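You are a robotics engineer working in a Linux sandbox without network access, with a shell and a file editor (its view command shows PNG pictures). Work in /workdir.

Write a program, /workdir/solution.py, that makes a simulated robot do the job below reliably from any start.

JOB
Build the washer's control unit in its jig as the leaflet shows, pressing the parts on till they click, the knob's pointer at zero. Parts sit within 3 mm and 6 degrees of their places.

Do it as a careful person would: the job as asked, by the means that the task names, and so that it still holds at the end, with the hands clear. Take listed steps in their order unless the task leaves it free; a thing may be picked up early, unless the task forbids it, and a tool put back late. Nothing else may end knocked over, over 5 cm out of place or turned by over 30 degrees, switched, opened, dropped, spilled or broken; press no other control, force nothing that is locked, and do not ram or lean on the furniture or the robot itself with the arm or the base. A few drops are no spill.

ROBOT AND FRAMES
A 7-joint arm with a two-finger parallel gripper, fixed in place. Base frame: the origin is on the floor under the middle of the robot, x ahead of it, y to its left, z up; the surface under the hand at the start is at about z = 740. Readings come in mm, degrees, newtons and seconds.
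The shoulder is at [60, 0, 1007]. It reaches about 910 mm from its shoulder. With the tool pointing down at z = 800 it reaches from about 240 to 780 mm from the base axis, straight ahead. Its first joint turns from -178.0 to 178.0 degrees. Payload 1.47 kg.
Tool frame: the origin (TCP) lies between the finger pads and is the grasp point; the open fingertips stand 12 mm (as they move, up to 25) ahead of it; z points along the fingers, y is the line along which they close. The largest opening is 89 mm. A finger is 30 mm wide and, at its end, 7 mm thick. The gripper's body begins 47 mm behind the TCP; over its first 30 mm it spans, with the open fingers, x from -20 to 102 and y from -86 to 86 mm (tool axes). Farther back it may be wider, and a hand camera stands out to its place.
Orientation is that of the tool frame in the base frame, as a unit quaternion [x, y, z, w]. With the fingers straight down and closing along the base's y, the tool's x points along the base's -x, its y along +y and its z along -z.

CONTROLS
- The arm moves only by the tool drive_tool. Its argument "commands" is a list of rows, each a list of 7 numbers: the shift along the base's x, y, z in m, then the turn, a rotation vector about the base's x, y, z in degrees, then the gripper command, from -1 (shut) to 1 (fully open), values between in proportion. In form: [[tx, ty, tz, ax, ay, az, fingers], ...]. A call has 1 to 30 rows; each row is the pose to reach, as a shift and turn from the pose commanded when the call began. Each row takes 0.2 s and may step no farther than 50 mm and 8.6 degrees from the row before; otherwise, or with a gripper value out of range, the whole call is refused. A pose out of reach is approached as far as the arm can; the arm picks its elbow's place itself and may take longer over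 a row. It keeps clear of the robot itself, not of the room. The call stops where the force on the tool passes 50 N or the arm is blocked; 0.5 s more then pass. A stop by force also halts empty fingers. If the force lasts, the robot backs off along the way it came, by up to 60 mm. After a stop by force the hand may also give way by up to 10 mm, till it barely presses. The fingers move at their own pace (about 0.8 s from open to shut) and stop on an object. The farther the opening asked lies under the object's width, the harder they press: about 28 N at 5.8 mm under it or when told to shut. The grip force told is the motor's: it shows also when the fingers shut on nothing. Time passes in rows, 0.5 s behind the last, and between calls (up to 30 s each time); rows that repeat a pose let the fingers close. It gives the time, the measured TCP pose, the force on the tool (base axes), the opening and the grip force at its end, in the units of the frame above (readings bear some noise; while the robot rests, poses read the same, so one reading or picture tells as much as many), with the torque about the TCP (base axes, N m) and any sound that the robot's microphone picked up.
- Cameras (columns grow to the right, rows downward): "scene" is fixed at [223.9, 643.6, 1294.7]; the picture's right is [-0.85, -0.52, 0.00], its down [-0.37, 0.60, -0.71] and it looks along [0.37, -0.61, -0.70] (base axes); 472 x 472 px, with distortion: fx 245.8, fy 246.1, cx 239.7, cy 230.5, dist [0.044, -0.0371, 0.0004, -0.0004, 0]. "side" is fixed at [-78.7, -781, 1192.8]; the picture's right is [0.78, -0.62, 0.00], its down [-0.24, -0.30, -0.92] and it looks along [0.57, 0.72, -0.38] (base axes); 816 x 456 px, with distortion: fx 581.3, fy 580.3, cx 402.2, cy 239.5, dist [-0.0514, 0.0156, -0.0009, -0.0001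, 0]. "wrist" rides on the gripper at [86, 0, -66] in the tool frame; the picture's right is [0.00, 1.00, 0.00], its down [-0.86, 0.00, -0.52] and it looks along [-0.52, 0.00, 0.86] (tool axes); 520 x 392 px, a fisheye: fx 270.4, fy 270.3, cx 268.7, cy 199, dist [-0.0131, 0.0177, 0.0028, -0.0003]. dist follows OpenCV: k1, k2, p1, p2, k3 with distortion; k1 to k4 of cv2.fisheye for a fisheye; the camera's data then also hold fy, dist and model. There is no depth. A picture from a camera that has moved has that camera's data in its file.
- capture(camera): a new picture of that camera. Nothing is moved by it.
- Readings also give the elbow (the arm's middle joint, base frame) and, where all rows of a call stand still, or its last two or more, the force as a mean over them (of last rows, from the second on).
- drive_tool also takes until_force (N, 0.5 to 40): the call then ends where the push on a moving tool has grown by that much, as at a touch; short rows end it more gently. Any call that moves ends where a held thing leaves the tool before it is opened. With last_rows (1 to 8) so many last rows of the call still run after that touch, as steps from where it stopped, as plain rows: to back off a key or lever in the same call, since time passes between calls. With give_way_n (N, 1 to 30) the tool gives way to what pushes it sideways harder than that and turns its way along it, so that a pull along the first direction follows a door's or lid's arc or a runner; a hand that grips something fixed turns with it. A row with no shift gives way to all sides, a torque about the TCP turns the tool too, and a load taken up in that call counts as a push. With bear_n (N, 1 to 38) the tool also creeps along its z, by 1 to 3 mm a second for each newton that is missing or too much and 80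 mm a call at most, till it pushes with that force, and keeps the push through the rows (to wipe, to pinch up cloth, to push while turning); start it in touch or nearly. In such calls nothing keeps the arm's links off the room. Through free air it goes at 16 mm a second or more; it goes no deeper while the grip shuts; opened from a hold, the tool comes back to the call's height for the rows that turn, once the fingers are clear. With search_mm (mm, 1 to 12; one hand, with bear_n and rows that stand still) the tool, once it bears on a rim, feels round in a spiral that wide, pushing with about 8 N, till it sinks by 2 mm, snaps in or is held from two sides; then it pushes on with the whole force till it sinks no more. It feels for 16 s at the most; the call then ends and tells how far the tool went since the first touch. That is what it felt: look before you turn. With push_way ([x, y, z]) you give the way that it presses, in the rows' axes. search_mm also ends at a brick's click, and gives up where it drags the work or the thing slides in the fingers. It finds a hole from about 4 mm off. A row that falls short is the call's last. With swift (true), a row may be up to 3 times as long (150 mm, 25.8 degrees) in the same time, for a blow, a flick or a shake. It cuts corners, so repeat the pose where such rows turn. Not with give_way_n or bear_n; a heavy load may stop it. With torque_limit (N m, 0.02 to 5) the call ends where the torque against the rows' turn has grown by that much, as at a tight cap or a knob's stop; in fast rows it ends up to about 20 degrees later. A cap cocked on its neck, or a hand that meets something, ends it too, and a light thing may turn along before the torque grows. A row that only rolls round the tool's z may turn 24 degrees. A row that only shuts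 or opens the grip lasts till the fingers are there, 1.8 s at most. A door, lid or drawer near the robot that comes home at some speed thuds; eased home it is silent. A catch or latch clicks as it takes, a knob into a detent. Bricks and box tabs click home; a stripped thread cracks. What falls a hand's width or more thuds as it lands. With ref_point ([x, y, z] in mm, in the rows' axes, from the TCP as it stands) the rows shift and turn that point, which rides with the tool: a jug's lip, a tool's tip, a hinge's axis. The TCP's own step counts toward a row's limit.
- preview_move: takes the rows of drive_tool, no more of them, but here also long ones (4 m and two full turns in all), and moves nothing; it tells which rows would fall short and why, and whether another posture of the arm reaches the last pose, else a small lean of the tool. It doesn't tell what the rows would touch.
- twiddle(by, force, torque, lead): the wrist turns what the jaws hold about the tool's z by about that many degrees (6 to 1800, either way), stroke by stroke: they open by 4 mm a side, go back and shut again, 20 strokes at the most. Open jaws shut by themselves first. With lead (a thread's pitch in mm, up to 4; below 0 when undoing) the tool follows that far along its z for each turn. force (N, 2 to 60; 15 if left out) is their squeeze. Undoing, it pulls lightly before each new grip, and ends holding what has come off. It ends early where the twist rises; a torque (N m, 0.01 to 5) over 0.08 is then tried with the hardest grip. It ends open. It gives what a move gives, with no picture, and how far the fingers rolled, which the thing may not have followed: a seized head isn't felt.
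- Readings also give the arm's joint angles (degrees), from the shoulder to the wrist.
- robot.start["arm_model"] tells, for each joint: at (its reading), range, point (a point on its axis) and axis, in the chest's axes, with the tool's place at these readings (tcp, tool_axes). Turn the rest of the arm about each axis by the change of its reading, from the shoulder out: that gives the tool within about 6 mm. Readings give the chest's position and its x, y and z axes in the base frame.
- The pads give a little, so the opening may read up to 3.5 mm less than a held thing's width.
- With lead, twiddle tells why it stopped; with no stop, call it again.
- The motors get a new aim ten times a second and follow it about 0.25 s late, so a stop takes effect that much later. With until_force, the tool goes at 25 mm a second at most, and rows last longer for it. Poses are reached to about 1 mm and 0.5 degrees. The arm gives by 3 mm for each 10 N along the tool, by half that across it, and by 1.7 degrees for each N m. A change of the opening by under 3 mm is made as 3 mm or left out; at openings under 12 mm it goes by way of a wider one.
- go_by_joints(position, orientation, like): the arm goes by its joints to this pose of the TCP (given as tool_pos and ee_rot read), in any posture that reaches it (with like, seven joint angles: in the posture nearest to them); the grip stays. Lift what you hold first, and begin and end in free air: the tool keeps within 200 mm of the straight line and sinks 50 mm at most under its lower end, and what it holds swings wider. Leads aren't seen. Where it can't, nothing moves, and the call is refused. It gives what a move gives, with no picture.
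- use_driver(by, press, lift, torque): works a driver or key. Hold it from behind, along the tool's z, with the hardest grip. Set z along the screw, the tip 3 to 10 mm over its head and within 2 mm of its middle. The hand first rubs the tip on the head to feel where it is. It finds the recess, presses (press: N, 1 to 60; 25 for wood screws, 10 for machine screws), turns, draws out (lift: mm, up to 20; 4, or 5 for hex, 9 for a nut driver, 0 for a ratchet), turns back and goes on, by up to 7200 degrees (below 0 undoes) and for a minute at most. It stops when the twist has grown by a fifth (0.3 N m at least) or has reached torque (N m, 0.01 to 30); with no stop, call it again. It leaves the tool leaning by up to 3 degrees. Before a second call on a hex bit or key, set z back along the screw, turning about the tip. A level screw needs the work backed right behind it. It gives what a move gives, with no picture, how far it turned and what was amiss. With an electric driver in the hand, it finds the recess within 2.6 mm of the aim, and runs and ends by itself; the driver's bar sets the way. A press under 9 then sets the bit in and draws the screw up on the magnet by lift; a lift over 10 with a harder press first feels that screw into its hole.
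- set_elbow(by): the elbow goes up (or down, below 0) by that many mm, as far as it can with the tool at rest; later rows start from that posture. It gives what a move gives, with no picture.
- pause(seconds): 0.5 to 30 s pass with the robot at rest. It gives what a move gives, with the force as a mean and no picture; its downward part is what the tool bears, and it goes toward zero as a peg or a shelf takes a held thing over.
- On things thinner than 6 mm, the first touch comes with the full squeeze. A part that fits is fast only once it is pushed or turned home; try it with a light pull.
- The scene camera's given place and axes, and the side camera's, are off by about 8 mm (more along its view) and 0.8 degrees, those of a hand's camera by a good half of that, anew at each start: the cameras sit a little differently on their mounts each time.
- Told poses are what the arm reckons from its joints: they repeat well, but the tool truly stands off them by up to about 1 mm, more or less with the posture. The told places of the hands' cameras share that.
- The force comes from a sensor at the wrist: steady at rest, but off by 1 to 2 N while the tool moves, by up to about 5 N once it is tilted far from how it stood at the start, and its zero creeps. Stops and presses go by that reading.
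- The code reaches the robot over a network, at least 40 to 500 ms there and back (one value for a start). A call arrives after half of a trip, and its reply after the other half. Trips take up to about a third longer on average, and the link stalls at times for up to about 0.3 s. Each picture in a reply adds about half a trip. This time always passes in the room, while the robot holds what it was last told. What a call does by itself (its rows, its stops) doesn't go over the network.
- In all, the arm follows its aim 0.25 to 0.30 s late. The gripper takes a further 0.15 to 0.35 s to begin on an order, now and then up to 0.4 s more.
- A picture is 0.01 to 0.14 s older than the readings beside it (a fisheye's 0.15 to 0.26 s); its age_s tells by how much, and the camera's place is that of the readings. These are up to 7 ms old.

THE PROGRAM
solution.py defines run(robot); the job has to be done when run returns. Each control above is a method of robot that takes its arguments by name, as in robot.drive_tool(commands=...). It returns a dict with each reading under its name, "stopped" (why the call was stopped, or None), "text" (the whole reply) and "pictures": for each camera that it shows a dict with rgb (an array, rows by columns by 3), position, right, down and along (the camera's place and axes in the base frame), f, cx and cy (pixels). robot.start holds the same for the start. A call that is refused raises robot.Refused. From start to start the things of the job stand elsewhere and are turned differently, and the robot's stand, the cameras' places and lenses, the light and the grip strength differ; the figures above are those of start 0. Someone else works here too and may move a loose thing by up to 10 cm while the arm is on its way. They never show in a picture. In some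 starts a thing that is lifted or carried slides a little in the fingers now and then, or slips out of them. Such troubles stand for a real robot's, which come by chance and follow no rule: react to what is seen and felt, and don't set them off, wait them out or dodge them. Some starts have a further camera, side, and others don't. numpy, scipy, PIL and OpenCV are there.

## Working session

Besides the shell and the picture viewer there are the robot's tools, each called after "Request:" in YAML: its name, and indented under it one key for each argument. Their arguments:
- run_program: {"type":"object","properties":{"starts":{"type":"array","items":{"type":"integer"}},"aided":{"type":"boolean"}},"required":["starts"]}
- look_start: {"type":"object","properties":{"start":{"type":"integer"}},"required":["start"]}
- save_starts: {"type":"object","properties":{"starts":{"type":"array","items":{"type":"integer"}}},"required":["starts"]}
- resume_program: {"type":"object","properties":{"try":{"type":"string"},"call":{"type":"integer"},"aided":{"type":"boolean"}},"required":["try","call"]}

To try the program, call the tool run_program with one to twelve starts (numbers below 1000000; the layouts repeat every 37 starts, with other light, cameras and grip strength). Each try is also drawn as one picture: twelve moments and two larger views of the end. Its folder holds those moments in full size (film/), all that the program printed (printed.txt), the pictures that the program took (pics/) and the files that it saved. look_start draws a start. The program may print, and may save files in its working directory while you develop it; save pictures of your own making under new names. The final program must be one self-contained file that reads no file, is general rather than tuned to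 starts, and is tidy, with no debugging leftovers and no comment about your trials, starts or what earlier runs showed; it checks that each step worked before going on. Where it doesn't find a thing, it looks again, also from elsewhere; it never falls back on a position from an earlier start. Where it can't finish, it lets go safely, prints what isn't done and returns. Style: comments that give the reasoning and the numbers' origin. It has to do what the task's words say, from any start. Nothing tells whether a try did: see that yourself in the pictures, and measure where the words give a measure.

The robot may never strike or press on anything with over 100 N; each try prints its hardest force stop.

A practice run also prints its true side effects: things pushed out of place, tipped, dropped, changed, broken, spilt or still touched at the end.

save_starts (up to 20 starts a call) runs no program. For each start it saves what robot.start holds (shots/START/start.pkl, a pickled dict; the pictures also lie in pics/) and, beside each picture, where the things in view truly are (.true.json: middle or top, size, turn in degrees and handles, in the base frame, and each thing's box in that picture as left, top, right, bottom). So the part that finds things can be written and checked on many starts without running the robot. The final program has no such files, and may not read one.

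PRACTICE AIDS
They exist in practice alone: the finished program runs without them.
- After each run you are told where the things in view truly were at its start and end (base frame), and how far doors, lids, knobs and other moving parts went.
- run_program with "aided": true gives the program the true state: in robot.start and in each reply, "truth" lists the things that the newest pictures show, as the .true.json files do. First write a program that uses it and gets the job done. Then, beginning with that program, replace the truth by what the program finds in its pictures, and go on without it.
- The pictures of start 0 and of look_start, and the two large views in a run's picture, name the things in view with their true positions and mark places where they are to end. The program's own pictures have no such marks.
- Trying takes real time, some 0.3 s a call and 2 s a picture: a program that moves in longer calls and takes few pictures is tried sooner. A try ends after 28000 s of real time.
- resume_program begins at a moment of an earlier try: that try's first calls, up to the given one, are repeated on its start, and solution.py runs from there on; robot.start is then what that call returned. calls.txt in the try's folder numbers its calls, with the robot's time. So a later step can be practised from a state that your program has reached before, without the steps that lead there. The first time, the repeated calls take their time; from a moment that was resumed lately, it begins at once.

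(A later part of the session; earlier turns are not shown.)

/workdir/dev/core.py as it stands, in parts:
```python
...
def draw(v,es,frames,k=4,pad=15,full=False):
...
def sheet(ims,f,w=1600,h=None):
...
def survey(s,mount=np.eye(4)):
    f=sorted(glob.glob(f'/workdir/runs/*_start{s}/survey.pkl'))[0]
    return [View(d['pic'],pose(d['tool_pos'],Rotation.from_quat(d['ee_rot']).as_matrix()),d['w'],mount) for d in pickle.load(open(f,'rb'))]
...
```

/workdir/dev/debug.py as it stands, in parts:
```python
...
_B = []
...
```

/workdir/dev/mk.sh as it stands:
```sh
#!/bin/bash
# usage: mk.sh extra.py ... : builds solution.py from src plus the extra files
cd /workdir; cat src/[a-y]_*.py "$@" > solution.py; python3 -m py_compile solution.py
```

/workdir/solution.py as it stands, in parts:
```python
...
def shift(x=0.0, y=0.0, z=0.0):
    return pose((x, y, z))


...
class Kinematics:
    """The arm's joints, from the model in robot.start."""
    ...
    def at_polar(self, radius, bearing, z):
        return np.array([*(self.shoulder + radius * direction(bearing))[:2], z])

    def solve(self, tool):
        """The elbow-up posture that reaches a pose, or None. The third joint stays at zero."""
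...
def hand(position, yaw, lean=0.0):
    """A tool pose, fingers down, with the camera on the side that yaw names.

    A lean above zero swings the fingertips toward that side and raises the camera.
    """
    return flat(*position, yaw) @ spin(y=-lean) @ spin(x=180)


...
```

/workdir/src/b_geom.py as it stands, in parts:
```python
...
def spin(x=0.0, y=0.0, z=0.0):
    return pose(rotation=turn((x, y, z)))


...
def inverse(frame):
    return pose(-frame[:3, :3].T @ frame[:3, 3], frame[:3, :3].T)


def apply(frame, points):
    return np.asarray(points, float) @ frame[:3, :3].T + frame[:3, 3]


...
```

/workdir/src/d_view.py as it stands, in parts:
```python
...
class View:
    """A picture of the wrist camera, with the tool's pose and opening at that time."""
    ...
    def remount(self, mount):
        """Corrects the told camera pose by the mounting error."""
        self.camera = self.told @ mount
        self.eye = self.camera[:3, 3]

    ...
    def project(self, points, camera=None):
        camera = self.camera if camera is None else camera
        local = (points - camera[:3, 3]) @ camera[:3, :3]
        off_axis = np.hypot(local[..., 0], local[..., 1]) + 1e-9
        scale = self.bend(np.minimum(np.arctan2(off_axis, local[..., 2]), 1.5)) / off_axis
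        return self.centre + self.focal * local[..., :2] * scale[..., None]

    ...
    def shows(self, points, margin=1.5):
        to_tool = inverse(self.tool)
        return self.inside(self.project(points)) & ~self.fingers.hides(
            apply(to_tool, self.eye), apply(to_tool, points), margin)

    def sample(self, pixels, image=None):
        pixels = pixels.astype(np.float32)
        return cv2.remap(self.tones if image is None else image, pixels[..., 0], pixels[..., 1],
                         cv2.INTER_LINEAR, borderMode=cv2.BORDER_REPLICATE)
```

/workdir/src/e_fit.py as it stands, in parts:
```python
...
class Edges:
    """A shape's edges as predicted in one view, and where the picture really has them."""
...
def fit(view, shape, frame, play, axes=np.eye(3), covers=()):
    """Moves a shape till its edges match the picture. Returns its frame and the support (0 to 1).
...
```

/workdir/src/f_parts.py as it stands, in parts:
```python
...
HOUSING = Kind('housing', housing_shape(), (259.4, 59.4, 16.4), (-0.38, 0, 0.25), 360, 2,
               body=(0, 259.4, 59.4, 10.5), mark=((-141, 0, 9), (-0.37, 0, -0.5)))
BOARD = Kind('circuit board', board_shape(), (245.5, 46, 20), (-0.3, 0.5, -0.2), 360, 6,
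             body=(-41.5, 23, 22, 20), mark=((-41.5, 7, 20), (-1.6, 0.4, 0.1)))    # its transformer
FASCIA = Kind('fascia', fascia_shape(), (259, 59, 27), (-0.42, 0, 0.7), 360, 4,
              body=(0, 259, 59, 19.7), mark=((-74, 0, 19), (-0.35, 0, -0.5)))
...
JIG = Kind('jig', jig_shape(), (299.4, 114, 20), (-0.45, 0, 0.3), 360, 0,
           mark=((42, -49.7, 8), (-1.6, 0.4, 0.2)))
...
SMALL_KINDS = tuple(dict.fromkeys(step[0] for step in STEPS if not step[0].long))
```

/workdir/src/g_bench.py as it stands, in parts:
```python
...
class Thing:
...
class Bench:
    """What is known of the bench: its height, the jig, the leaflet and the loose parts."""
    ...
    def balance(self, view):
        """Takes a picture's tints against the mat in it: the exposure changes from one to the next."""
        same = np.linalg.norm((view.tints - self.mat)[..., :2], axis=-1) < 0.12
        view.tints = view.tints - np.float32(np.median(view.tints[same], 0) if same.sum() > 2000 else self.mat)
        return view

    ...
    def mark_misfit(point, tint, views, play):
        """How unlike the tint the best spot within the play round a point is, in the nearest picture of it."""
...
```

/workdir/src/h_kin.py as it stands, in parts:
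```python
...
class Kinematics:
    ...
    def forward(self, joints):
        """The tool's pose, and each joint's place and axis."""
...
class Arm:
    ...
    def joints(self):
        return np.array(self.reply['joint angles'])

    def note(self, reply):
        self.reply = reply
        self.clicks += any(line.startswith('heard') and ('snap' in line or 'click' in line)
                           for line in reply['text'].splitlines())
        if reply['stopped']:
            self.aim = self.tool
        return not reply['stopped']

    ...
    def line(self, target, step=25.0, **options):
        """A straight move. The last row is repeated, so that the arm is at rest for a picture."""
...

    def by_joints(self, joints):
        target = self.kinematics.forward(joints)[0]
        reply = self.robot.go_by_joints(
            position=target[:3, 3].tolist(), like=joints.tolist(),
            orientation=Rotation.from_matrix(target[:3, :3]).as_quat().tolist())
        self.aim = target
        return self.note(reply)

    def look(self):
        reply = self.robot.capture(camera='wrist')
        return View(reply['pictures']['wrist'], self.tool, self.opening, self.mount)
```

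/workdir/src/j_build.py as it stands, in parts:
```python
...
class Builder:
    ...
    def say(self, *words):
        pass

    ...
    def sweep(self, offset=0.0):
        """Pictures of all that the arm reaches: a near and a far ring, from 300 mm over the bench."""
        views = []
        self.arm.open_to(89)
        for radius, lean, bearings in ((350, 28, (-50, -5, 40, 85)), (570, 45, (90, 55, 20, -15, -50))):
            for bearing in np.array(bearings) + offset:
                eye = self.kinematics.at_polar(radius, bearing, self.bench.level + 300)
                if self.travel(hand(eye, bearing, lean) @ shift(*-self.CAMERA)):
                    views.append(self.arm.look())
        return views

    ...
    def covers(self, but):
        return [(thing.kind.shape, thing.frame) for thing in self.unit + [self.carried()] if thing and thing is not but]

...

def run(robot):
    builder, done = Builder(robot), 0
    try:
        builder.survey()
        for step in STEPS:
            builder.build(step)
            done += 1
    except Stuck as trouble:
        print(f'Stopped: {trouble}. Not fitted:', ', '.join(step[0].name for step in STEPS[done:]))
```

Request:
run_program:
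  starts: [0]

```text
start 0: the program crashed; ended at 0 s after 1 calls; force stops 0; side effects: none; picture: runs/012_start0/film.png
truly, at the start (base frame, mm): unit housing middle [369.0, 383.0, 748.0], turned -81.0 degrees; circuit board middle [633.0, 288.0, 750.0], turned -90.0 degrees; purple capacitor middle [289.0, -95.0, 749.0], turned -39.0 degrees; selector switch middle [383.0, -198.0, 751.0], turned -52.0 degrees; display module middle [331.0, -402.0, 748.0], turned 121.0 degrees; buzzer middle [374.0, -265.0, 748.0], turned 59.0 degrees; relay middle [277.0, 116.0, 748.0], turned 42.0 degrees; relay middle [512.0, -169.0, 748.0], turned 64.0 degrees; relay middle [549.0, -402.0, 748.0], turned -109.0 degrees; fascia middle [520.0, 349.0, 753.0], turned -78.0 degrees; display bezel middle [443.0, -296.0, 744.0], turned -121.0 degrees; dial ring middle [314.0, -34.0, 744.0], turned 108.0 degrees; programme knob middle [459.0, -219.0, 752.0], turned 119.0 degrees; red button cap middle [431.0, -166.0, 746.0], turned -44.0 degrees; grey button cap middle [582.0, -118.0, 746.0], turned -96.0 degrees; grey button cap middle [313.0, 19.0, 746.0], turned -167.0 degrees
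truly, at the end (base frame, mm): unit housing middle [369.0, 383.0, 748.0], turned -81.0 degrees; circuit board middle [633.0, 288.0, 750.0], turned -90.0 degrees; purple capacitor middle [289.0, -95.0, 749.0], turned -39.0 degrees; selector switch middle [383.0, -198.0, 751.0], turned -52.0 degrees; display module middle [331.0, -402.0, 748.0], turned 121.0 degrees; buzzer middle [374.0, -265.0, 748.0], turned 59.0 degrees; relay middle [277.0, 116.0, 748.0], turned 42.0 degrees; relay middle [512.0, -169.0, 748.0], turned 64.0 degrees; relay middle [549.0, -402.0, 748.0], turned -109.0 degrees; fascia middle [520.0, 349.0, 753.0], turned -78.0 degrees; display bezel middle [443.0, -296.0, 744.0], turned -121.0 degrees; dial ring middle [314.0, -34.0, 744.0], turned 108.0 degrees; programme knob middle [459.0, -219.0, 752.0], turned 119.0 degrees; red button cap middle [431.0, -166.0, 746.0], turned -44.0 degrees; grey button cap middle [582.0, -118.0, 746.0], turned -96.0 degrees; grey button cap middle [313.0, 19.0, 746.0], turned -167.0 degrees
Traceback (most recent call last):
  File "solution.py", line 1446, in run
    _run(robot)
    ~~~~^^^^^^^
  File "solution.py", line 1397, in run
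    builder.survey()
    ~~~~~~~~~~~~~~^^
  File "solution.py", line 1172, in survey
    views = self.sweep(offset)
  File "solution.py", line 1152, in sweep
    if self.travel(hand(eye, bearing, lean) @ shift(*-self.CAMERA)):
       ~~~~~~~~~~~^^^^^^^^^^^^^^^^^^^^^^^^^^^^^^^^^^^^^^^^^^^^^^^^^
  File "solution.py", line 1137, in travel
    return all(arm.by_joints(stop) for stop in planner.route(arm.joints, posture, points)) and arm.line(target, 40)
           ~~~^^^^^^^^^^^^^^^^^^^^^^^^^^^^^^^^^^^^^^^^^^^^^^^^^^^^^^^^^^^^^^^^^^^^^^^^^^^^
  File "solution.py", line 1137, in <genexpr>
    return all(arm.by_joints(stop) for stop in planner.route(arm.joints, posture, points)) and arm.line(target, 40)
               ~~~~~~~~~~~~~^^^^^^
  File "solution.py", line 879, in by_joints
    reply = self.robot.go_by_joints(
Refused: it found no way there; nothing moved
```

```bash
cd /workdir && wc -l src/*.py solution.py && cat runs/012_start0/calls.txt | cut -c1-400; cd dev; python3 - <<'EOF'
from core import *
st=pickle.load(open('/workdir/shots/0/start.pkl','rb')); k=Kinematics(st)
for r,l in ((350,28),(350,20),(380,25),(400,20),(470,20),(570,45)):
    t=hand(k.at_polar(r,-50,1040),-50,l)@shift(-86,0,66); print(r,l,t[:3,3],k.solve(t))
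print(k.low,k.high)
for s in range(0,27,2): 
    st=pickle.load(open(f'/workdir/shots/{s}/start.pkl','rb')); print(st['joint angles'],st['tool_pos'])
EOF
```

```text
     7 src/a_head.py
    74 src/b_geom.py
   100 src/c_shape.py
    84 src/d_view.py
   149 src/e_fit.py
   120 src/f_parts.py
   212 src/g_bench.py
   142 src/h_kin.py
   213 src/i_plan.py
   301 src/j_build.py
  1447 solution.py
  2849 total
350 28 [ 256.18 -233.68  941.35] [-50.   -57.36   0.   174.21   0.01  35.15  -0.01]
350 20 [ 247.64 -223.5   948.57] [-50.   -54.82   0.   168.09   0.01  46.73  -0.01]
380 25 [ 272.19 -252.76  943.84] [-50.   -46.46   0.   167.7    0.01  33.75  -0.01]
400 20 [ 279.78 -261.8   948.57] [-50.   -39.76   0.   160.98   0.01  38.78  -0.01]
470 20 [ 324.77 -315.43  948.57] [-50.   -22.72   0.   149.49   0.01  33.23  -0.01]
570 45 [ 417.4  -425.81  932.52] [-50.     4.09   0.   142.23  -0.01 -11.32   0.01]
[-172. -113. -172.   42. -172.  -92. -172.] [172. 115. 172. 178. 172. 175. 172.]
[-106.3, -46.5, 63.6, 120.6, 40.7, 85.8, 124.3] [440.4, -144.1, 1012.2]
[81.4, -12.9, -0.1, 119.5, 0.0, 73.4, -98.7] [122.4, 407.5, 1033.8]
[29.5, 1.0, 4.1, 107.8, -0.1, 71.2, -146.3] [462.2, 267.6, 1015.1]
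[67.7, 0.6, 0.6, 102.5, 0.0, 77.0, -111.7] [238.4, 448.4, 1050.9]
[44.2, 2.0, 3.0, 104.3, -0.1, 73.7, -132.7] [392.0, 358.9, 1029.8]
[46.4, -13.1, -9.6, 117.1, -2.2, 75.9, -142.3] [395.3, 240.6, 1048.6]
[-82.6, -57.8, 44.1, 121.5, 37.3, 103.8, 135.0] [378.8, -14.4, 1089.9]
[-99.0, -44.1, 61.1, 117.3, 37.5, 88.2, 132.0] [451.2, -104.0, 1039.2]
[-37.0, -5.8, 2.0, 114.9, 0.2, 71.0, 144.9] [427.0, -256.2, 1018.2]
[-106.8, -50.9, 66.5, 124.2, 45.6, 84.4, 122.7] [443.5, -133.2, 981.6]
[68.2, -4.9, 2.3, 107.6, 0.2, 77.3, -109.5] [210.3, 429.0, 1056.7]
[51.9, -4.6, 1.5, 107.5, 0.1, 77.1, -126.7] [331.3, 366.5, 1055.6]
[84.0, -47.4, -50.7, 126.7, -34.8, 88.2, -134.4] [406.0, 72.9, 1036.4]
[105.5, -1.6, 0.8, 115.8, 0.0, 65.9, -73.7] [-70.5, 445.7, 985.3]cat: runs/012_start0/calls.txt: No such file or directory
```

```bash
cd /workdir/dev; cat > t_cover.py <<'EOF'
from core import *
st=pickle.load(open('/workdir/shots/0/start.pkl','rb')); k=Kinematics(st)
for r in (230,260,300): 
    for z in (765,890): print(r,z,k.solve(hand(k.at_polar(r,0,z),0)),k.solve(hand(k.at_polar(r,0,z),90)))
fs=[(pickle.load(open(f'/workdir/shots/{s}/start.pkl','rb'))['pictures']['wrist']) for s in range(27)]
print([(int(p['f']),p['rgb'].shape[0]) for p in fs])
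pic=dict(max(fs,key=lambda p:p['f']/p['rgb'].shape[0])); v=survey(0)[0]; C=inverse(v.tool)@v.told
R,B=np.meshgrid(np.arange(220,881,15),np.arange(-70,106,2.5)); P=np.stack([60+R*np.cos(np.radians(B)),R*np.sin(np.radians(B)),0*R+748],-1).reshape(-1,3)
def cover(rings):
    best=np.full(len(P),999.); n=0*best
    for r,z,l,bs in rings:
        for b in bs:
            t=hand(k.at_polar(r,b,740+z),b,l)@shift(-86,0,66); w=View(pic,t,88,np.eye(4)); w.told=t@C; w.remount(np.eye(4))
            ok=np.all([w.shows(P+(30*np.cos(a),30*np.sin(a),0),4) for a in np.arange(0,6.2,.785)],0)
            d=np.linalg.norm(P-w.eye,axis=1); ok&=d<500; best=np.where(ok,np.minimum(best,d),best); n+=ok
        print('   ',k.solve(t))
    bad=(best>900).reshape(R.shape); print(rings,'uncovered',bad.mean().round(3),'by r',[(int(r),int(x)) for r,x in zip(R[0],bad.sum(0)) if x],'twice',(n>1).mean().round(2))
cover([(400,300,12,(-50,-15,20,55,90)),(580,300,40,(-50,-15,20,55,90))])
cover([(390,320,10,(-50,-15,20,55,90)),(560,300,42,(-50,-15,20,55,90))])
cover([(380,330,10,(-45,-5,35,75)),(540,330,42,(-55,-25,5,35,65,95))])
cover([(380,330,12,(-52,-17,18,53,88)),(540,330,42,(-55,-25,5,35,65,95))])
EOF
python3 t_cover.py
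```

```text
230 765 [ -0.   -18.85   0.   177.08   0.01  21.76  -0.01] [  0.   -18.85   0.   177.08   0.01  21.76 -90.01]
230 890 [ -0.   -47.49   0.   167.95   0.01  59.54  -0.01] [ -0.   -47.5    0.   167.95   0.01  59.54 -90.01]
260 765 [ -0.   -12.04   0.   171.3    0.01  20.74  -0.01] [  0.   -12.05   0.   171.3    0.01  20.74 -90.01]
260 890 [ -0.   -38.49   0.   163.35   0.01  55.14  -0.01] [ -0.   -38.49   0.   163.35   0.01  55.14 -90.01]
300 765 [ -0.    -4.76   0.   163.58   0.    21.17  -0.01] [  0.    -4.76   0.   163.58   0.    21.17 -90.  ]
300 890 [ -0.   -28.15   0.   156.76   0.01  51.38  -0.01] [ -0.   -28.15   0.   156.77   0.01  51.38 -90.01]
[(270, 392), (270, 392), (270, 392), (270, 392), (270, 392), (270, 392), (270, 392), (270, 392), (270, 392), (270, 392), (270, 392), (270, 392), (270, 392), (270, 392), (270, 392), (270, 392), (270, 392), (270, 392), (270, 392), (270, 392), (270, 392), (270, 392), (270, 392), (270, 392), (270, 392), (270, 392), (270, 392)]
    [ 90.   -37.29   0.   154.67   0.01  50.62  -0.01]
    [ 90.     3.03   0.   139.     0.01  -2.04  -0.01]
[(400, 300, 12, (-50, -15, 20, 55, 90)), (580, 300, 40, (-50, -15, 20, 55, 90))] uncovered 0.037 by r [(505, 2), (520, 3), (535, 10), (550, 20), (565, 24), (580, 22), (595, 20), (610, 11), (625, 5)] twice 0.57
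    [ 90.   -39.88   0.   151.73   0.01  58.14  -0.01]
    [ 90.     0.74   0.   143.67   0.02  -6.41  -0.02]
[(390, 320, 10, (-50, -15, 20, 55, 90)), (560, 300, 42, (-50, -15, 20, 55, 90))] uncovered 0.04 by r [(505, 3), (520, 9), (535, 20), (550, 28), (565, 28), (580, 20), (595, 11), (610, 9)] twice 0.64
    [ 75.   -42.64   0.   151.64   0.01  61.    -0.01]
    [ 95.    -7.09   0.   146.21   0.02  -1.13  -0.02]
[(380, 330, 10, (-45, -5, 35, 75)), (540, 330, 42, (-55, -25, 5, 35, 65, 95))] uncovered 0.026 by r [(220, 1), (235, 1), (250, 1), (505, 1), (520, 2), (535, 5), (550, 11), (565, 20), (580, 18), (595, 17), (880, 6)] twice 0.67
    [ 88.   -43.71   0.   153.32   0.01  58.38  -0.01]
    [ 95.    -7.09   0.   146.21   0.02  -1.13  -0.02]
[(380, 330, 12, (-52, -17, 18, 53, 88)), (540, 330, 42, (-55, -25, 5, 35, 65, 95))] uncovered 0.017 by r [(520, 2), (535, 5), (550, 7), (565, 9), (580, 13), (595, 11), (880, 6)] twice 0.73
```

```bash
cd /workdir/dev; sed -i '/^cover(/d;/^for r in (230/,+1d;/^print(\[(int/d' t_cover.py; cat >> t_cover.py <<'EOF'
cover([(385,330,15,(-46,-13,20,53,86)),(540,330,42,(-55,-25,5,35,65,95))])
cover([(390,335,15,(-50,-15,20,55,90)),(530,330,43,(-55,-25,5,35,65,95))])
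EOF
python3 t_cover.py; cd ..; python3 - <<'EOF'
s=open('src/j_build.py').read()
s=s.replace("((350, 28, (-50, -5, 40, 85)), (570, 45, (90, 55, 20, -15, -50)))","((390, 15, range(-50, 91, 35)), (530, 43, range(95, -56, -30)))")
s=s.replace("self.bench.level + 300)","self.bench.level + 330)").replace("from 300 mm over","from 330 mm over")
open('src/j_build.py','w').write(s)
s=open('src/h_kin.py').read()
a=s.index("    def by_joints"); b=s.index("    def look")
s=s[:a]+'''    def by_joints(self, joints):
        target = self.kinematics.forward(joints)[0]
        try:
            reply = self.robot.go_by_joints(
                position=target[:3, 3].tolist(), like=joints.tolist(),
                orientation=Rotation.from_matrix(target[:3, :3]).as_quat().tolist())
        except self.robot.Refused:
            return self.line(target, 40)
        self.aim = target
        return self.note(reply)

'''+s[b:]
open('src/h_kin.py','w').write(s)
s=open('dev/debug.py').read()
s=s.replace("def run(robot):\n","""def run(robot):
    _go = robot.go_by_joints
    def go(**k):
        try: return _go(**k)
        except robot.Refused as e:
            _B[0].say('!! REFUSED', e, np.array(k['position']), np.array(k['like']), _B[0].arm.joints); raise
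    robot.go_by_joints = go
""")
open('dev/debug.py','w').write(s)
EOF
dev/mk.sh dev/debug.py
```

```text
    [ 86.   -43.92   0.   155.15   0.01  53.77  -0.01]
    [ 95.    -7.09   0.   146.21   0.02  -1.13  -0.02]
[(385, 330, 15, (-46, -13, 20, 53, 86)), (540, 330, 42, (-55, -25, 5, 35, 65, 95))] uncovered 0.005 by r [(250, 1), (265, 1), (280, 1), (565, 2), (580, 3), (595, 1), (880, 6)] twice 0.71
    [ 90.   -42.84   0.   153.75   0.01  54.09  -0.01]
    [ 95.    -8.43   0.   148.49   0.02  -3.07  -0.02]
[(390, 335, 15, (-50, -15, 20, 55, 90)), (530, 330, 43, (-55, -25, 5, 35, 65, 95))] uncovered 0.005 by r [(550, 2), (565, 3), (580, 3), (595, 3), (880, 6)] twice 0.7
```

Request:
run_program:
  starts: [0]

```text
start 0: the program ran to its end; ended at 529 s after 325 calls; force stops 0; side effects: wj fascia is still touched; picture: runs/013_start0/film.png
truly, at the start (base frame, mm): unit housing middle [369.0, 383.0, 748.0], turned -81.0 degrees; circuit board middle [633.0, 288.0, 750.0], turned -90.0 degrees; purple capacitor middle [289.0, -95.0, 749.0], turned -39.0 degrees; selector switch middle [383.0, -198.0, 751.0], turned -52.0 degrees; display module middle [331.0, -402.0, 748.0], turned 121.0 degrees; buzzer middle [374.0, -265.0, 748.0], turned 59.0 degrees; relay middle [277.0, 116.0, 748.0], turned 42.0 degrees; relay middle [512.0, -169.0, 748.0], turned 64.0 degrees; relay middle [549.0, -402.0, 748.0], turned -109.0 degrees; fascia middle [520.0, 349.0, 753.0], turned -78.0 degrees; display bezel middle [443.0, -296.0, 744.0], turned -121.0 degrees; dial ring middle [314.0, -34.0, 744.0], turned 108.0 degrees; programme knob middle [459.0, -219.0, 752.0], turned 119.0 degrees; red button cap middle [431.0, -166.0, 746.0],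 turned -44.0 degrees; grey button cap middle [582.0, -118.0, 746.0], turned -96.0 degrees; grey button cap middle [313.0, 19.0, 746.0], turned -167.0 degrees
truly, at the end (base frame, mm): unit housing middle [453.0, 50.0, 766.0], turned -90.0 degrees; circuit board middle [451.0, 41.0, 774.0], turned -90.0 degrees; purple capacitor middle [451.0, 150.0, 775.0], turned -114.0 degrees; selector switch middle [449.0, 115.0, 784.0], turned 179.0 degrees; display module middle [451.0, 41.0, 775.0], turned -90.0 degrees; buzzer middle [451.0, 3.0, 774.0], turned 179.0 degrees; relay middle [451.0, -21.0, 775.0], turned 90.0 degrees; relay middle [451.0, -45.0, 775.0], turned 89.0 degrees; relay middle [451.0, -69.0, 775.0], turned -90.0 degrees; fascia middle [457.0, 17.0, 799.0], turned 86.0 degrees; display bezel middle [443.0, -296.0, 744.0], turned -121.0 degrees; dial ring middle [314.0, -34.0, 744.0], turned 108.0 degrees; programme knob middle [459.0, -219.0, 752.0], turned 119.0 degrees; red button cap middle [431.0, -166.0, 746.0], turned -44.0 degrees; grey button cap middle [582.0, -118.0, 746.0], turned -96.0 degrees; grey button cap middle [313.0, 19.0, 746.0], turned -167.0 degrees
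Stopped: the fascia did not go home. Not fitted: fascia, dial ring, display bezel, programme knob, red cap, grey cap, grey cap, grey cap, green cap
```

```bash
cd /workdir; cut -c1-170 runs/013_start0/log.txt | head -150; tail -3 runs/013_start0/log.txt
```

```text
  62.1 c53 !! stopped in row 7: the force on the tool changed by as much as was asked; the commanded pose now lies on the row's line, as far along as the tool got [] 18.2
  63.4 c54 v15 calibrated 739.91 [-3.38  1.2   6.04] [ 0.39 -0.03  0.22] [455.72  40.37] -90.00 0.81
  63.4 c54 v15 ===== housing 0
  77.7 c58 v16 seen housing <housing [370.4 373.6] -81 b=0.76> (<seat yaw -81 lean 0/0> None)
  84.2 c61 v16 gripped 58.70 59.40 27.90 [-0.33 -0.17 -0.14]
  90.8 c65 v17 base jig [ 0.33 -0.24] -0.03 0.64
  90.8 c65 v17 held [ 0.2   0.   -0.18] [ 0.   -0.22 -0.  ] 0.59
  90.8 c65 v17 held [ 0.12 -0.28  0.  ] [ 0.  -0.   0.1] 0.58
  96.7 c70 v17 settled [-0.09  0.05 16.8 ] [-0.24  0.08  0.24] (0.10 0.20 -0.50) 0 58.70
  98.5 c71 !! stopped in row 6: the force on the tool changed by as much as was asked; the commanded pose now lies on the row's line, as far along as the tool got [] 58.7
  98.5 c71 v17 touch [ 0.21 -0.05  6.3 ] [-0.32 -0.    0.07] (-0.40 0.10 -0.80) 0 58.70
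 100.2 c72 v17 light [ 0.11 -0.05 -0.  ] [-0.08  0.08  0.07] (0.30 -0.20 8.40) 0 58.70
 102.0 c73 v17 press [ 0.31  0.05 -0.2 ] [-0.08 -0.24  0.16] (1.10 1.00 22.40) 0 58.70
 103.5 c74 v17 unloaded [ 0.31 -1.15 -0.1 ] [ 0.24 -0.4   0.16] (0.40 -0.70 4.50) 0 58.70
 110.9 c80 v18 base housing [-0.08  1.45] -0.09 0.65
 110.9 c80 v18 ===== circuit board 0
 117.0 c83 v19 seen circuit board <circuit board [633.7 288.1] -90 b=0.88> (<seat yaw -90 lean 0/0> None)
 123.2 c86 v19 gripped 22.10 22 27.50 [ 0.04 -0.19  0.18]
 128.3 c90 v20 base housing [ 0.27 -1.85] -0.06 0.56
 128.3 c90 v20 held [ 0.02 -0.   -0.84] [0.   0.09 0.  ] 0.74
 128.3 c90 v20 held [-0.27  0.38  0.  ] [-0.   -0.   -0.03] 0.74
 134.2 c95 v20 settled [-0.06  0.25 17.2 ] [ 0.08  0.24 -0.04] (0.00 0.00 -0.60) 0 22.10
 136.6 c96 !! stopped in row 9: the force on the tool changed by as much as was asked; the commanded pose now lies on the row's line, as far along as the tool got [] 22.1
 136.6 c96 v20 touch [-0.06  0.25 -0.1 ] [ 0.08  0.24 -0.04] (0.00 0.10 0.50) 0 22.10
 138.4 c97 v20 light [ 0.35  1.24 -0.4 ] [ 0.    0.16 -0.04] (-1.30 -0.30 13.10) 0 22.10
 140.1 c98 v20 press [ 0.35  1.14 -0.5 ] [-0.24  0.08  0.12] (0.70 0.90 24.30) 0 22.10
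 141.6 c99 v20 unloaded [ 0.24 -1.05 -0.1 ] [-0.   -0.16 -0.04] (2.40 -0.60 2.70) 0 22.10
 148.6 c105 v21 base circuit board [-0.38 -0.58] 0.17 0.83
 148.6 c105 v21 ===== capacitor -109
 152.1 c108 v22 seen capacitor <capacitor [289.2 -95.3] 0 b=0.49> (<seat yaw -195 lean 0/0> None)
 158.0 c111 v22 gripped 15.80 16 28.20 [ 0.06 -0.16 -0.35]
 164.1 c115 v23 base circuit board [ 0.41 -0.08] 0.03 0.78
 164.1 c115 v23 held [-0.19  0.    0.87] [-0.    4.64 -0.  ] 0.68
 164.1 c115 v23 held [-0.94 -0.06  0.  ] [0. 0. 0.] 0.63
 170.0 c120 v23 settled [ 0.02  0.12 16.9 ] [-0.08 -0.24 -0.14] (0.00 0.30 -0.10) 0 15.80
 172.0 c121 !! stopped in row 7: the force on the tool changed by as much as was asked; the commanded pose now lies on the row's line, as far along as the tool got [] 15.
 172.0 c121 v23 touch [-0.38 -0.08  3.2 ] [-0.08 -0.24 -0.14] (0.00 0.20 0.00) 0 15.80
 173.8 c122 v23 light [-0.78 -1.58 -0.5 ] [ 0.41 -0.24 -0.14] (-1.10 -0.70 13.20) 1 15.80
 175.3 c123 v23 unloaded [-0.08  0.42 -0.4 ] [ 0.08 -0.24 -0.3 ] (1.90 2.00 0.20) 1 15.80
 178.6 c125 v23 ===== selector switch -74
 183.9 c129 v24 seen selector switch <selector switch [ 372.5 -184.2] -51 LYING b=0.59> (<flip yaw -231 lean -28/0> [[ 501.8 -255.   739.9]])
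 190.3 c132 v24 gripped 22.10 22 27.40 [ 0.24  0.4  -0.04]
 199.8 c136 !! stopped in row 8: the force on the tool changed by as much as was asked; the commanded pose now lies on the row's line, as far along as the tool got [] 22.
 199.8 c136 v24 laid [-0.18 -0.51  1.1 ] (-0.90 0.40 -0.10) 22.10
 207.3 c142 v25 seen selector switch <selector switch [ 502.2 -255.6] -30 b=0.67> (<seat yaw -210 lean 0/0> None)
 211.7 c145 v26 seen selector switch <selector switch [ 502.2 -255.7] -30 b=0.67> (<seat yaw -210 lean 0/0> None)
 217.7 c148 v26 gripped 22.10 22 28.00 [-0.13 -0.06 -0.02]
 223.7 c152 v27 base circuit board [ 1.17 -0.15] 0.05 0.82
 223.7 c152 v27 held [-1.68 -0.    1.35] [ 0.   -0.77 -0.  ] 0.81
 223.7 c152 v27 held [-0.28 -0.08  0.  ] [ 0.   -0.   -1.16] 0.73
 229.5 c157 v27 settled [-0.08  0.1  16.9 ] [-0.08 -0.08  0.21] (-0.30 0.30 0.10) 0 22.10
 231.8 c158 !! stopped in row 8: the force on the tool changed by as much as was asked; the commanded pose now lies on the row's line, as far along as the tool got [] 22.
 231.8 c158 v27 touch [0.33 0.59 1.4 ] [-0.08 -0.08  0.21] (-0.10 0.40 0.90) 0 22.10
 233.6 c159 v27 light [-0.31 -1.2   1.1 ] [ 0.48 -0.33  0.21] (0.10 0.60 12.40) 0 22.10
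 235.2 c160 v27 press [-0.41 -1.3  -0.  ] [0.41 0.08 0.21] (-0.80 0.00 25.00) 1 22.10
 236.8 c161 v27 unloaded [-0.08  0.3   0.1 ] [ 0.08  0.08 -0.11] (0.70 1.20 4.80) 1 22.10
 239.8 c163 v27 ===== display module 0
 245.2 c167 v28 seen display module <display module [ 331.4 -402.7] 121 b=0.80> (<seat yaw -239 lean 0/0> None)
 251.2 c170 v28 gripped 22.10 21.70 28.00 [-0.49 -0.24  0.29]
 256.6 c174 v29 base circuit board [-0.43  0.06] -0.07 0.84
 256.6 c174 v29 held [ 0.7   0.   -1.16] [-0.    1.67  0.  ] 0.72
 256.6 c174 v29 held [-1.11  0.49  0.  ] [ 0.    0.   -0.34] 0.77
 262.4 c179 v29 settled [-0.01 -0.05 17.8 ] [-0.   -0.16  0.16] (0.00 0.30 0.20) 0 22.10
 264.8 c180 !! stopped in row 8: the force on the tool changed by as much as was asked; the commanded pose now lies on the row's line, as far along as the tool got [] 22.
 264.8 c180 v29 touch [0.09 0.25 1.5 ] [-0.4   0.08 -0.33] (0.10 0.40 1.00) 0 22.10
 266.5 c181 v29 light [-0.1   1.35  1.4 ] [-0.32  0.33 -0.33] (-0.50 1.10 11.50) 0 22.10
 268.2 c182 v29 press [-0.1   1.35  0.4 ] [-0.41 -0.08 -0.33] (-0.40 0.70 25.60) 1 22.10
 269.7 c183 v29 unloaded [-0.11  0.15  0.4 ] [-0.24 -0.08 -0.33] (0.60 -0.60 4.30) 1 22.10
 272.3 c185 v29 ===== buzzer 38
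 276.7 c189 v30 seen buzzer <buzzer [ 374.7 -265.6] 0 b=0.77> (<seat yaw -210 lean 0/0> None)
 279.9 c192 v31 seen buzzer <buzzer [ 374.4 -265.4] 0 b=0.78> (<seat yaw -210 lean 0/0> None)
 285.6 c195 v31 gripped 12.90 12.60 27.70 [ 0.21 -0.03  0.44]
 290.9 c199 v32 base circuit board [-0.08 -0.24] 0.05 0.82
 290.9 c199 v32 held [ 0.44  0.   -1.22] [ 0.  -3.2  0. ] 0.83
 290.9 c199 v32 held [-0.36  0.2   0.  ] [-0.  0. -0.] 0.77
 296.6 c204 v32 settled [ 0.27  0.56 17.5 ] [0.16 0.16 0.22] (-0.20 0.50 0.30) 0 12.90
 298.9 c205 !! stopped in row 8: the force on the tool changed by as much as was asked; the commanded pose now lies on the row's line, as far along as the tool got [] 12.
 298.9 c205 v32 touch [-0.33  0.46  1.5 ] [0.16 0.16 0.22] (-0.40 0.40 0.90) 0 12.90
 300.6 c206 v32 light [-0.03  1.66  1.2 ] [-0.32  0.16  0.22] (-0.40 0.30 13.20) 0 12.90
 302.3 c207 v32 press [-0.13  1.46 -0.4 ] [-0.32 -0.    0.22] (-1.00 0.00 25.90) 1 12.90
 303.8 c208 v32 unloaded [-0.13  0.16  0.  ] [-0.08 -0.08  0.14] (2.90 0.80 2.60) 1 12.90
 306.4 c210 v32 ===== relay 62
 311.2 c214 v33 seen relay <relay [276.9 115.9] 42 b=0.72> (<seat yaw -138 lean 0/0> None)
 316.6 c217 v33 gripped 19.10 19 27.40 [-0.31  0.23 -0.02]
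 321.9 c221 v34 base circuit board [-0.06  0.1 ] -0.04 0.81
 321.9 c221 v34 held [ 0.11 -0.   -0.46] [-0.    1.13  0.  ] 0.92
 321.9 c221 v34 held [-0.54  0.13  0.  ] [ 0.   -0.    0.23] 0.87
 327.8 c226 v34 settled [-0.07 -0.39 17.1 ] [ 0.08 -0.08  0.17] (-0.10 0.30 0.00) 0 19.10
 330.0 c227 !! stopped in row 8: the force on the tool changed by as much as was asked; the commanded pose now lies on the row's line, as far along as the tool got [] 19.
 330.0 c227 v34 touch [-0.37  0.    1.4 ] [ 0.08 -0.08  0.17] (-0.30 0.30 1.00) 0 19.10
 331.7 c228 v34 light [-0.48  1.2   1.1 ] [-0.41 -0.08  0.09] (-0.80 0.40 13.00) 0 19.10
 333.4 c229 v34 press [-0.28  1.1  -0.2 ] [-0.32  0.16  0.09] (-1.40 0.60 25.90) 1 18.80
 334.9 c230 v34 unloaded [-0.57  0.    0.3 ] [-0.08  0.24  0.25] (0.90 0.70 4.90) 1 18.80
 338.1 c232 v34 ===== relay 86
 343.5 c236 v35 seen relay <relay [ 513.  -168.9] 63 b=0.73> (<seat yaw -117 lean 0/0> None)
 349.1 c239 v35 gripped 19.10 19 28.10 [ 0.09  0.08 -0.22]
 353.1 c243 v36 base circuit board [-0.11  3.  ] -0.28 0.72
 353.1 c243 v36 held [ 1.62  0.   -2.27] [-0.    0.53 -0.  ] 0.92
 353.1 c243 v36 held [-0.64  0.29  0.  ] [ 0.   0.  -0.2] 0.79
 358.9 c248 v36 settled [ 0.03 -0.03 16.5 ] [-0.16  0.   -0.14] (-0.10 0.40 0.20) 0 19.10
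 360.8 c249 !! stopped in row 6: the force on the tool changed by as much as was asked; the commanded pose now lies on the row's line, as far along as the tool got [] 19.
 360.8 c249 v36 touch [-0.07  0.67  5.2 ] [-0.16  0.   -0.14] (0.00 0.50 0.90) 0 19.10
 362.5 c250 v36 light [-0.46  1.98  4.9 ] [ 0.16 -0.   -0.14] (-0.60 0.80 12.90) 0 19.10
 379.4 c251 v36 search [-1.11 -4.22  1.3 ] [-1.94  0.33 -0.3 ] (9.90 -1.20 4.60) 0 19.10
 379.4 c251 v36 (clock: 379.4 tool_pos: [452.3, -47.0, 793.7])
 381.1 c252 v36 press [-0.99 -2.52 -0.2 ] [-0.65  0.16 -0.14] (-0.20 1.60 26.50) 1 18.80
 382.7 c253 v36 unloaded [-0.79 -2.62 -0.  ] [-0.4   0.08 -0.06] (2.20 -1.60 4.00) 1 18.80
 385.7 c255 v36 ===== relay 110
 390.2 c259 v37 seen relay <relay [ 549.8 -401.4] 70 b=0.67> (<seat yaw -110 lean 0/0> None)
 395.9 c262 v37 gripped 18.80 19 28.30 [0.09 0.51 0.08]
 400.9 c266 v38 base circuit board [ 0.37 -2.57] 0.14 0.72
 400.9 c266 v38 held [-1.09  0.    0.27] [ 0.  -1.4  0. ] 0.94
 400.9 c266 v38 held [-0.59  0.08  0.  ] [ 0.   -0.    0.31] 0.88
 406.7 c271 v38 settled [ 0.33 -0.13 16.6 ] [-0.08  0.08  0.11] (0.20 0.20 0.10) 0 18.80
 408.7 c272 !! stopped in row 7: the force on the tool changed by as much as was asked; the commanded pose now lies on the row's line, as far along as the tool got [] 18.
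 408.7 c272 v38 touch [0.13 0.17 3.  ] [-0.    0.16  0.11] (0.00 0.20 0.10) 0 18.80
 410.4 c273 v38 light [0.22 2.07 0.2 ] [ 0.08 -0.08  0.03] (-1.00 0.10 11.30) 1 18.80
 411.9 c274 v38 unloaded [ 0.23 -0.13 -0.  ] [0.32 0.   0.36] (2.60 -0.40 2.50) 1 18.80
 414.9 c276 v38 ===== fascia 0
 421.5 c280 v39 seen fascia <fascia [525.2 329.2] 102 b=0.45> (<seat yaw -78 lean 0/0> None)
 428.1 c283 v39 gripped 58.70 59 27.80 [ 0.12 -0.18 -0.04]
 435.2 c287 v40 base housing [0. 0.] 0.00 0.00
 435.2 c287 v40 held [-5.36  0.   -0.37] [-0.   -0.12  0.  ] 0.42
 435.2 c287 v40 held [-0.29  0.06  0.  ] [-0.   -0.   -0.03] 0.42
 441.1 c292 v40 settled [-0.37 -0.62 17.1 ] [-0.   -0.16  0.23] (0.10 0.00 -0.40) 0 58.70
 442.3 c293 !! stopped in row 2: the force on the tool changed by as much as was asked; the commanded pose now lies on the row's line, as far along as the tool got [] 58.
 442.3 c293 v40 touch [-0.17 -0.72 15.8 ] [-0.   -0.16  0.23] (-0.20 -0.20 0.40) 0 58.70
 444.0 c294 v40 light [-0.77 -1.72  9.7 ] [-0.   -1.78  0.15] (-2.50 0.30 10.70) 0 58.70
 460.9 c295 v40 search [2.25 3.67 9.1 ] [ 0.16 -1.13 -2.45] (-1.70 -0.10 8.60) 0 58.70
 460.9 c295 v40 (clock: 460.9 tool_pos: [451.4, 37.5, 796.8])
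 462.4 c296 v40 unloaded [2.25 3.77 9.2 ] [ 0.16 -1.13 -2.45] (2.10 1.90 0.30) 0 58.70
 467.1 c301 v41 base housing [0. 0.] 0.00 0.00
 467.1 c301 v41 held [ 0.02  0.   -0.92] [ 0.   -3.83  0.  ] 0.43
 467.1 c301 v41 held [ 0.18 -0.23  0.  ] [0.   0.   1.31] 0.32
 473.0 c306 v41 settled [ 0.14  0.48 16.7 ] [ 0.08 -0.08 -0.02] (0.10 0.30 -0.30) 0 58.70
 474.7 c307 !! stopped in row 5: the force on the tool changed by as much as was asked; the commanded pose now lies on the row's line, as far along as the tool got [] 58.
 474.7 c307 v41 touch [-0.57 -0.72 10.6 ] [ 0.08 -0.24 -0.02] (-0.10 -0.30 0.70) 0 58.70
 476.4 c308 v41 light [-0.17 -1.12  9.2 ] [ 0.08 -0.89 -0.1 ] (0.10 0.70 11.20) 0 58.70
 493.3 c309 v41 search [-2.36  0.59  8.4 ] [-0.24 -0.89 -1.48] (-6.30 1.00 13.40) 0 59.10
 493.3 c309 v41 (clock: 493.3 tool_pos: [454.5, 42.1, 796.1])
 494.8 c310 v41 unloaded [-1.95  3.89  8.8 ] [-0.24 -1.05 -2.93] (-2.80 0.40 0.00) 0 59.10
 499.7 c315 v42 base housing [0. 0.] 0.00 0.00
 499.7 c315 v42 held [ 3.49  0.   -1.83] [ 0.   -2.74 -0.  ] 0.33
 499.7 c315 v42 held [-4.5   1.06  0.  ] [ 0.    0.   -1.34] 0.29
 505.6 c320 v42 settled [ 0.03  0.18 17.1 ] [ 0.24 -0.08 -0.02] (-0.10 0.10 -0.30) 0 59.10
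 507.3 c321 !! stopped in row 5: the force on the tool changed by as much as was asked; the commanded pose now lies on the row's line, as far along as the tool got [] 59.
 507.3 c321 v42 touch [ 0.33 -0.42  9.2 ] [ 0.16 -0.16 -0.02] (-0.10 0.10 0.30) 0 59.10
 509.1 c322 v42 light [-0.07 -1.62  8.2 ] [-0.16 -0.49 -0.1 ] (0.30 1.20 11.00) 0 59.10
 526.0 c323 v42 search [-1.98 -3.71  7.7 ] [-0.08 -0.57  2.25] (3.50 -3.20 1.80) 0 59.10
 526.0 c323 v42 (clock: 526.0 tool_pos: [458.8, 41.7, 795.4])
 526.0 c323 v42 (clock: 526.0 tool_pos: [458.8, 41.7, 795.4])
 527.5 c324 v42 unloaded [-1.88 -3.91  7.6 ] [-0.24 -0.57  2.41] (1.70 2.20 0.70) 0 59.10
 528.6 c325 v42 END 381.96 18.01
```

```bash
cd /workdir; cat >> dev/core.py <<'EOF'
KINDS={k.name:k for k in SMALL_KINDS+(HOUSING,BOARD,FASCIA,JIG)}
def dv(run,n):
    d=pickle.load(open(f'/workdir/runs/{run}/v{n:03d}.pkl','rb')); v=View(d['pic'],d['tool'],d['w'],d['mount']); v.d=d
    v.unit=[Thing(KINDS[a],b) for a,b in d['unit']]; v.things=[Thing(KINDS[a],b) for a,b in d['things']]
    v.held=d['held'] and Thing(KINDS[d['held'][0]],d['tool']@d['held'][1])
    v.bench=Bench(d['level']); v.bench.mat=d['mat']; v.bench.edge=np.float32([[[-2e3,-2e3]],[[2e3,-2e3]],[[2e3,2e3]],[[-2e3,2e3]]])
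    if d['mat'] is not None: v.bench.balance(v)
    v.covers=lambda but:[(t.kind.shape,t.frame) for t in v.unit+[v.held] if t and t is not but]
    return v
def plain(v,k=1):
    return cv2.resize((255*(v.rgb[...,::-1]/255.)**.7).astype(np.uint8),None,fx=k,fy=k,interpolation=cv2.INTER_CUBIC)
EOF
cd dev; python3 - <<'EOF'
from core import *
v=dv('013_start0',36); b=[t for t in v.unit if t.kind is BOARD][0]
f,q=fit(v,BOARD.shape,b.frame,(2.5,2.5,0,0,0,.8),b.frame[:3,:3],v.covers(b))
ims=[draw(v,[Edges(v,BOARD.shape,g,2,v.covers(b))],[g],2,full=True) for g in (b.frame,f)]
w=dv('013_start0',39); ims+=[plain(w),plain(dv('013_start0',40)),plain(dv('013_start0',17))]
t=[t for t in w.things if t.kind is FASCIA][0]
for e in (t.frame,t.frame@spin(z=180)): print(w.bench.mark_misfit(apply(e,FASCIA.mark[0]),FASCIA.mark[1],[w],8))
sheet(ims,'/workdir/tmp/a.png',w=2100)
EOF
```

```text
1.6721347560962176
3.506928482465244
```

View /workdir/tmp/a.png

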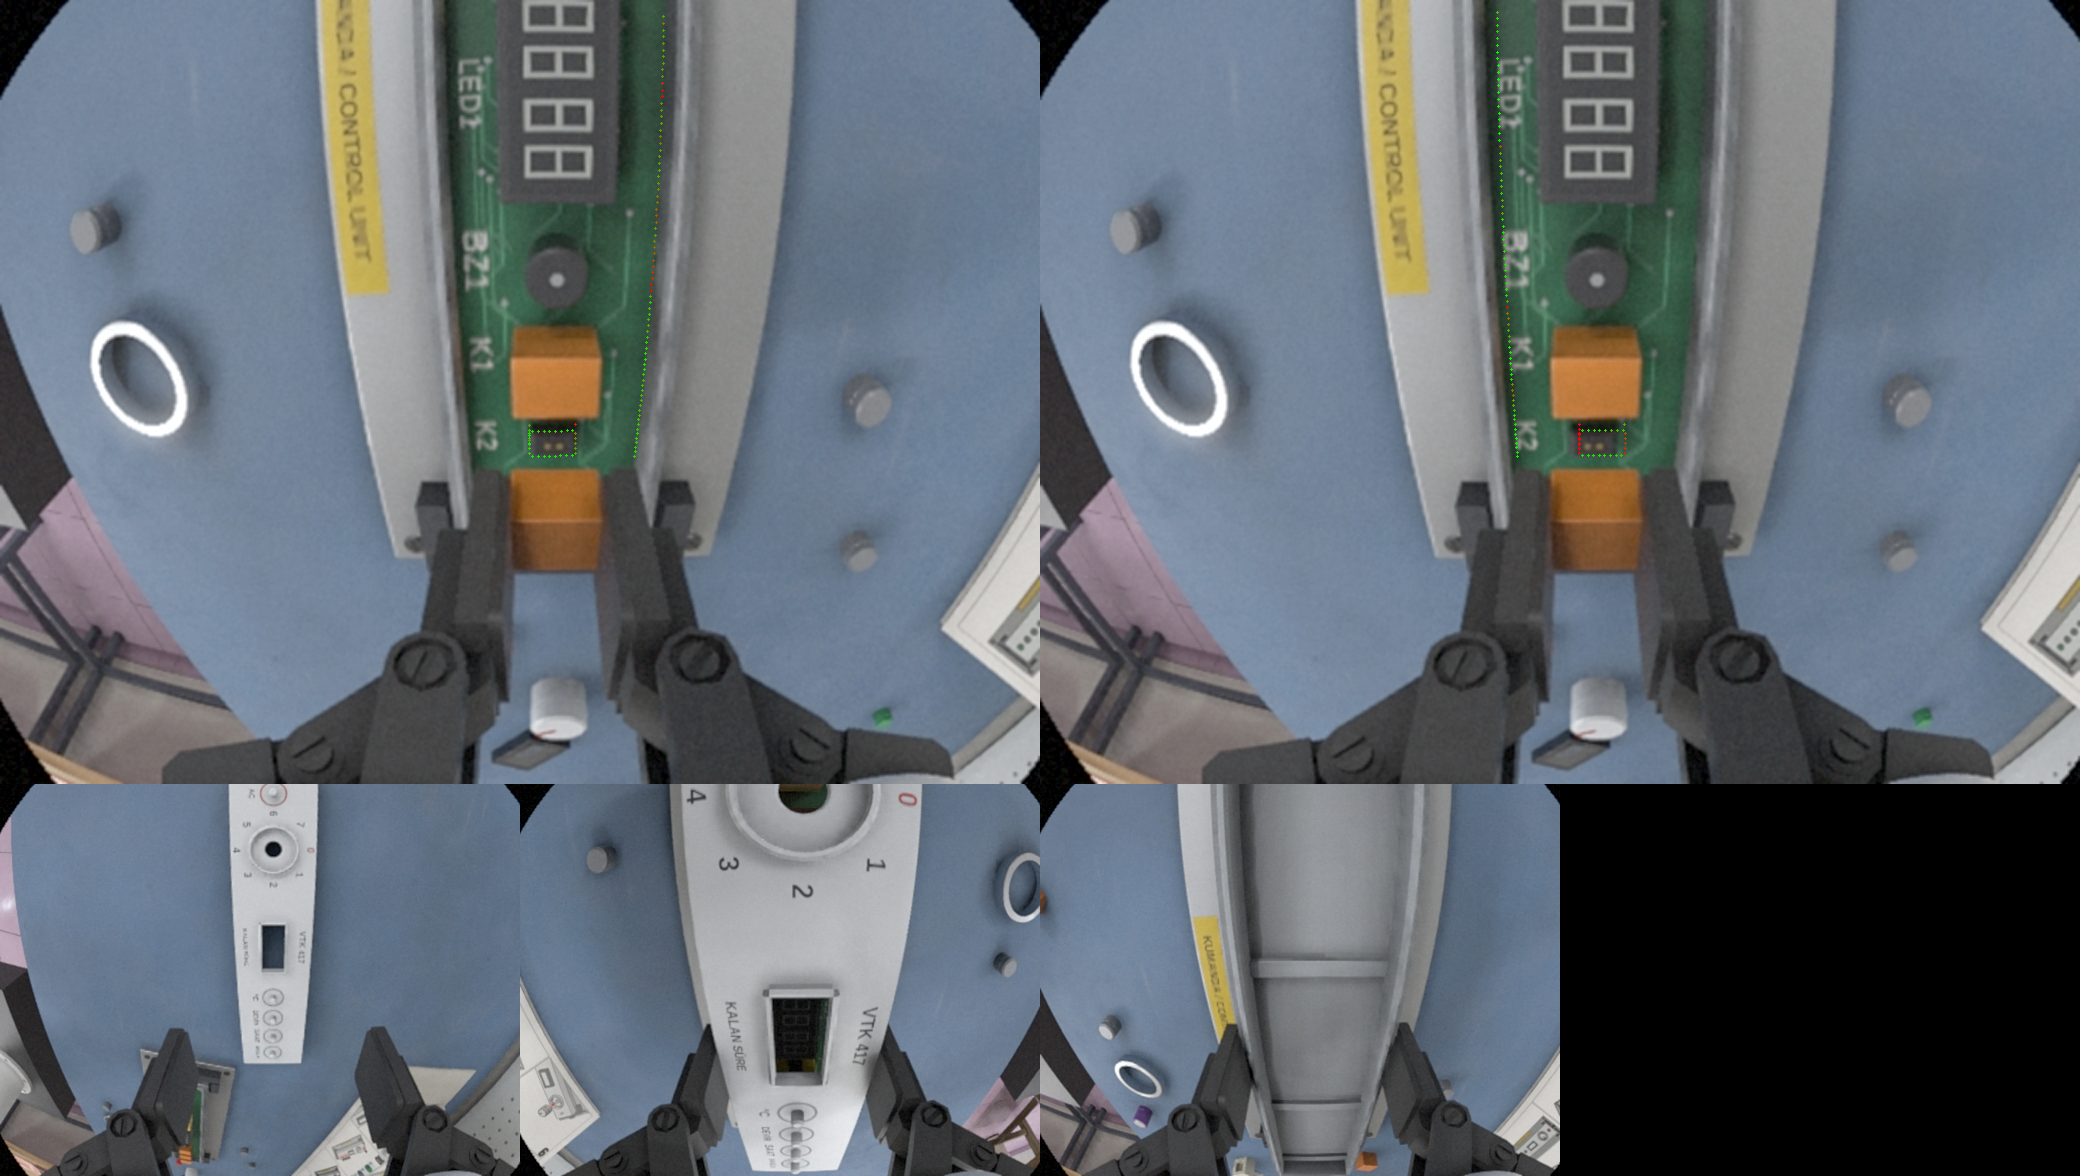

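```bash
cd /workdir/dev; python3 - <<'EOF'
from core import *
v=dv('013_start0',18); w=dv('013_start0',20); h0=v.unit[1].frame; h1=w.unit[1].frame; h2=dv('013_start0',21).unit[1].frame
print((inverse(v.unit[0].frame)@h1)[:3,3],(inverse(v.unit[0].frame)@h2)[:3,3])
# cross-section profiles: ortho-project at several heights
ims=[]
for u in (v,w,dv('013_start0',21),dv('013_start0',36)):
    x=apply(inverse(h1),u.eye)[0]; xs=np.linspace(x-25,x+25,60) if u is not w else np.linspace(x-25,x+25,60); ys=np.arange(-36,36,.05)
    P=apply(h1,np.stack(np.broadcast_arrays(xs[:,None],ys[None],16.4),-1))
    im=u.sample(u.project(P),u.rgb)[...,::-1]; im=cv2.resize((255*(im/255.)**.7).astype(np.uint8),None,fx=1,fy=3)
    e=apply(inverse(h1),u.eye)
    for y,z,c in ((23.8,16.4,(0,0,255)),(25.75,16.4,(0,0,255)),(29.7,10.5,(0,255,255)),(29.7,0,(255,0,0)),(23.8,2,(255,0,255)),(23,8,(0,255,0))):
        for s in (-1,1):
            yy=e[1]+(s*y-e[1])*(e[2]-16.4)/(e[2]-z); cv2.line(im,(int((yy+36)/.05),0),(int((yy+36)/.05),50),c,1)
    ims.append(im); print(e)
sheet(ims,'/workdir/tmp/a.png',w=1500)
EOF
```

```text
[-0.08  1.45 11.  ] [ 0.19 -0.4  11.  ]
[-81.15  -5.44 200.79]
[-123.25   -2.97  122.33]
[-123.33   -5.04  200.22]
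[  4.89  -6.2  126.84]
```

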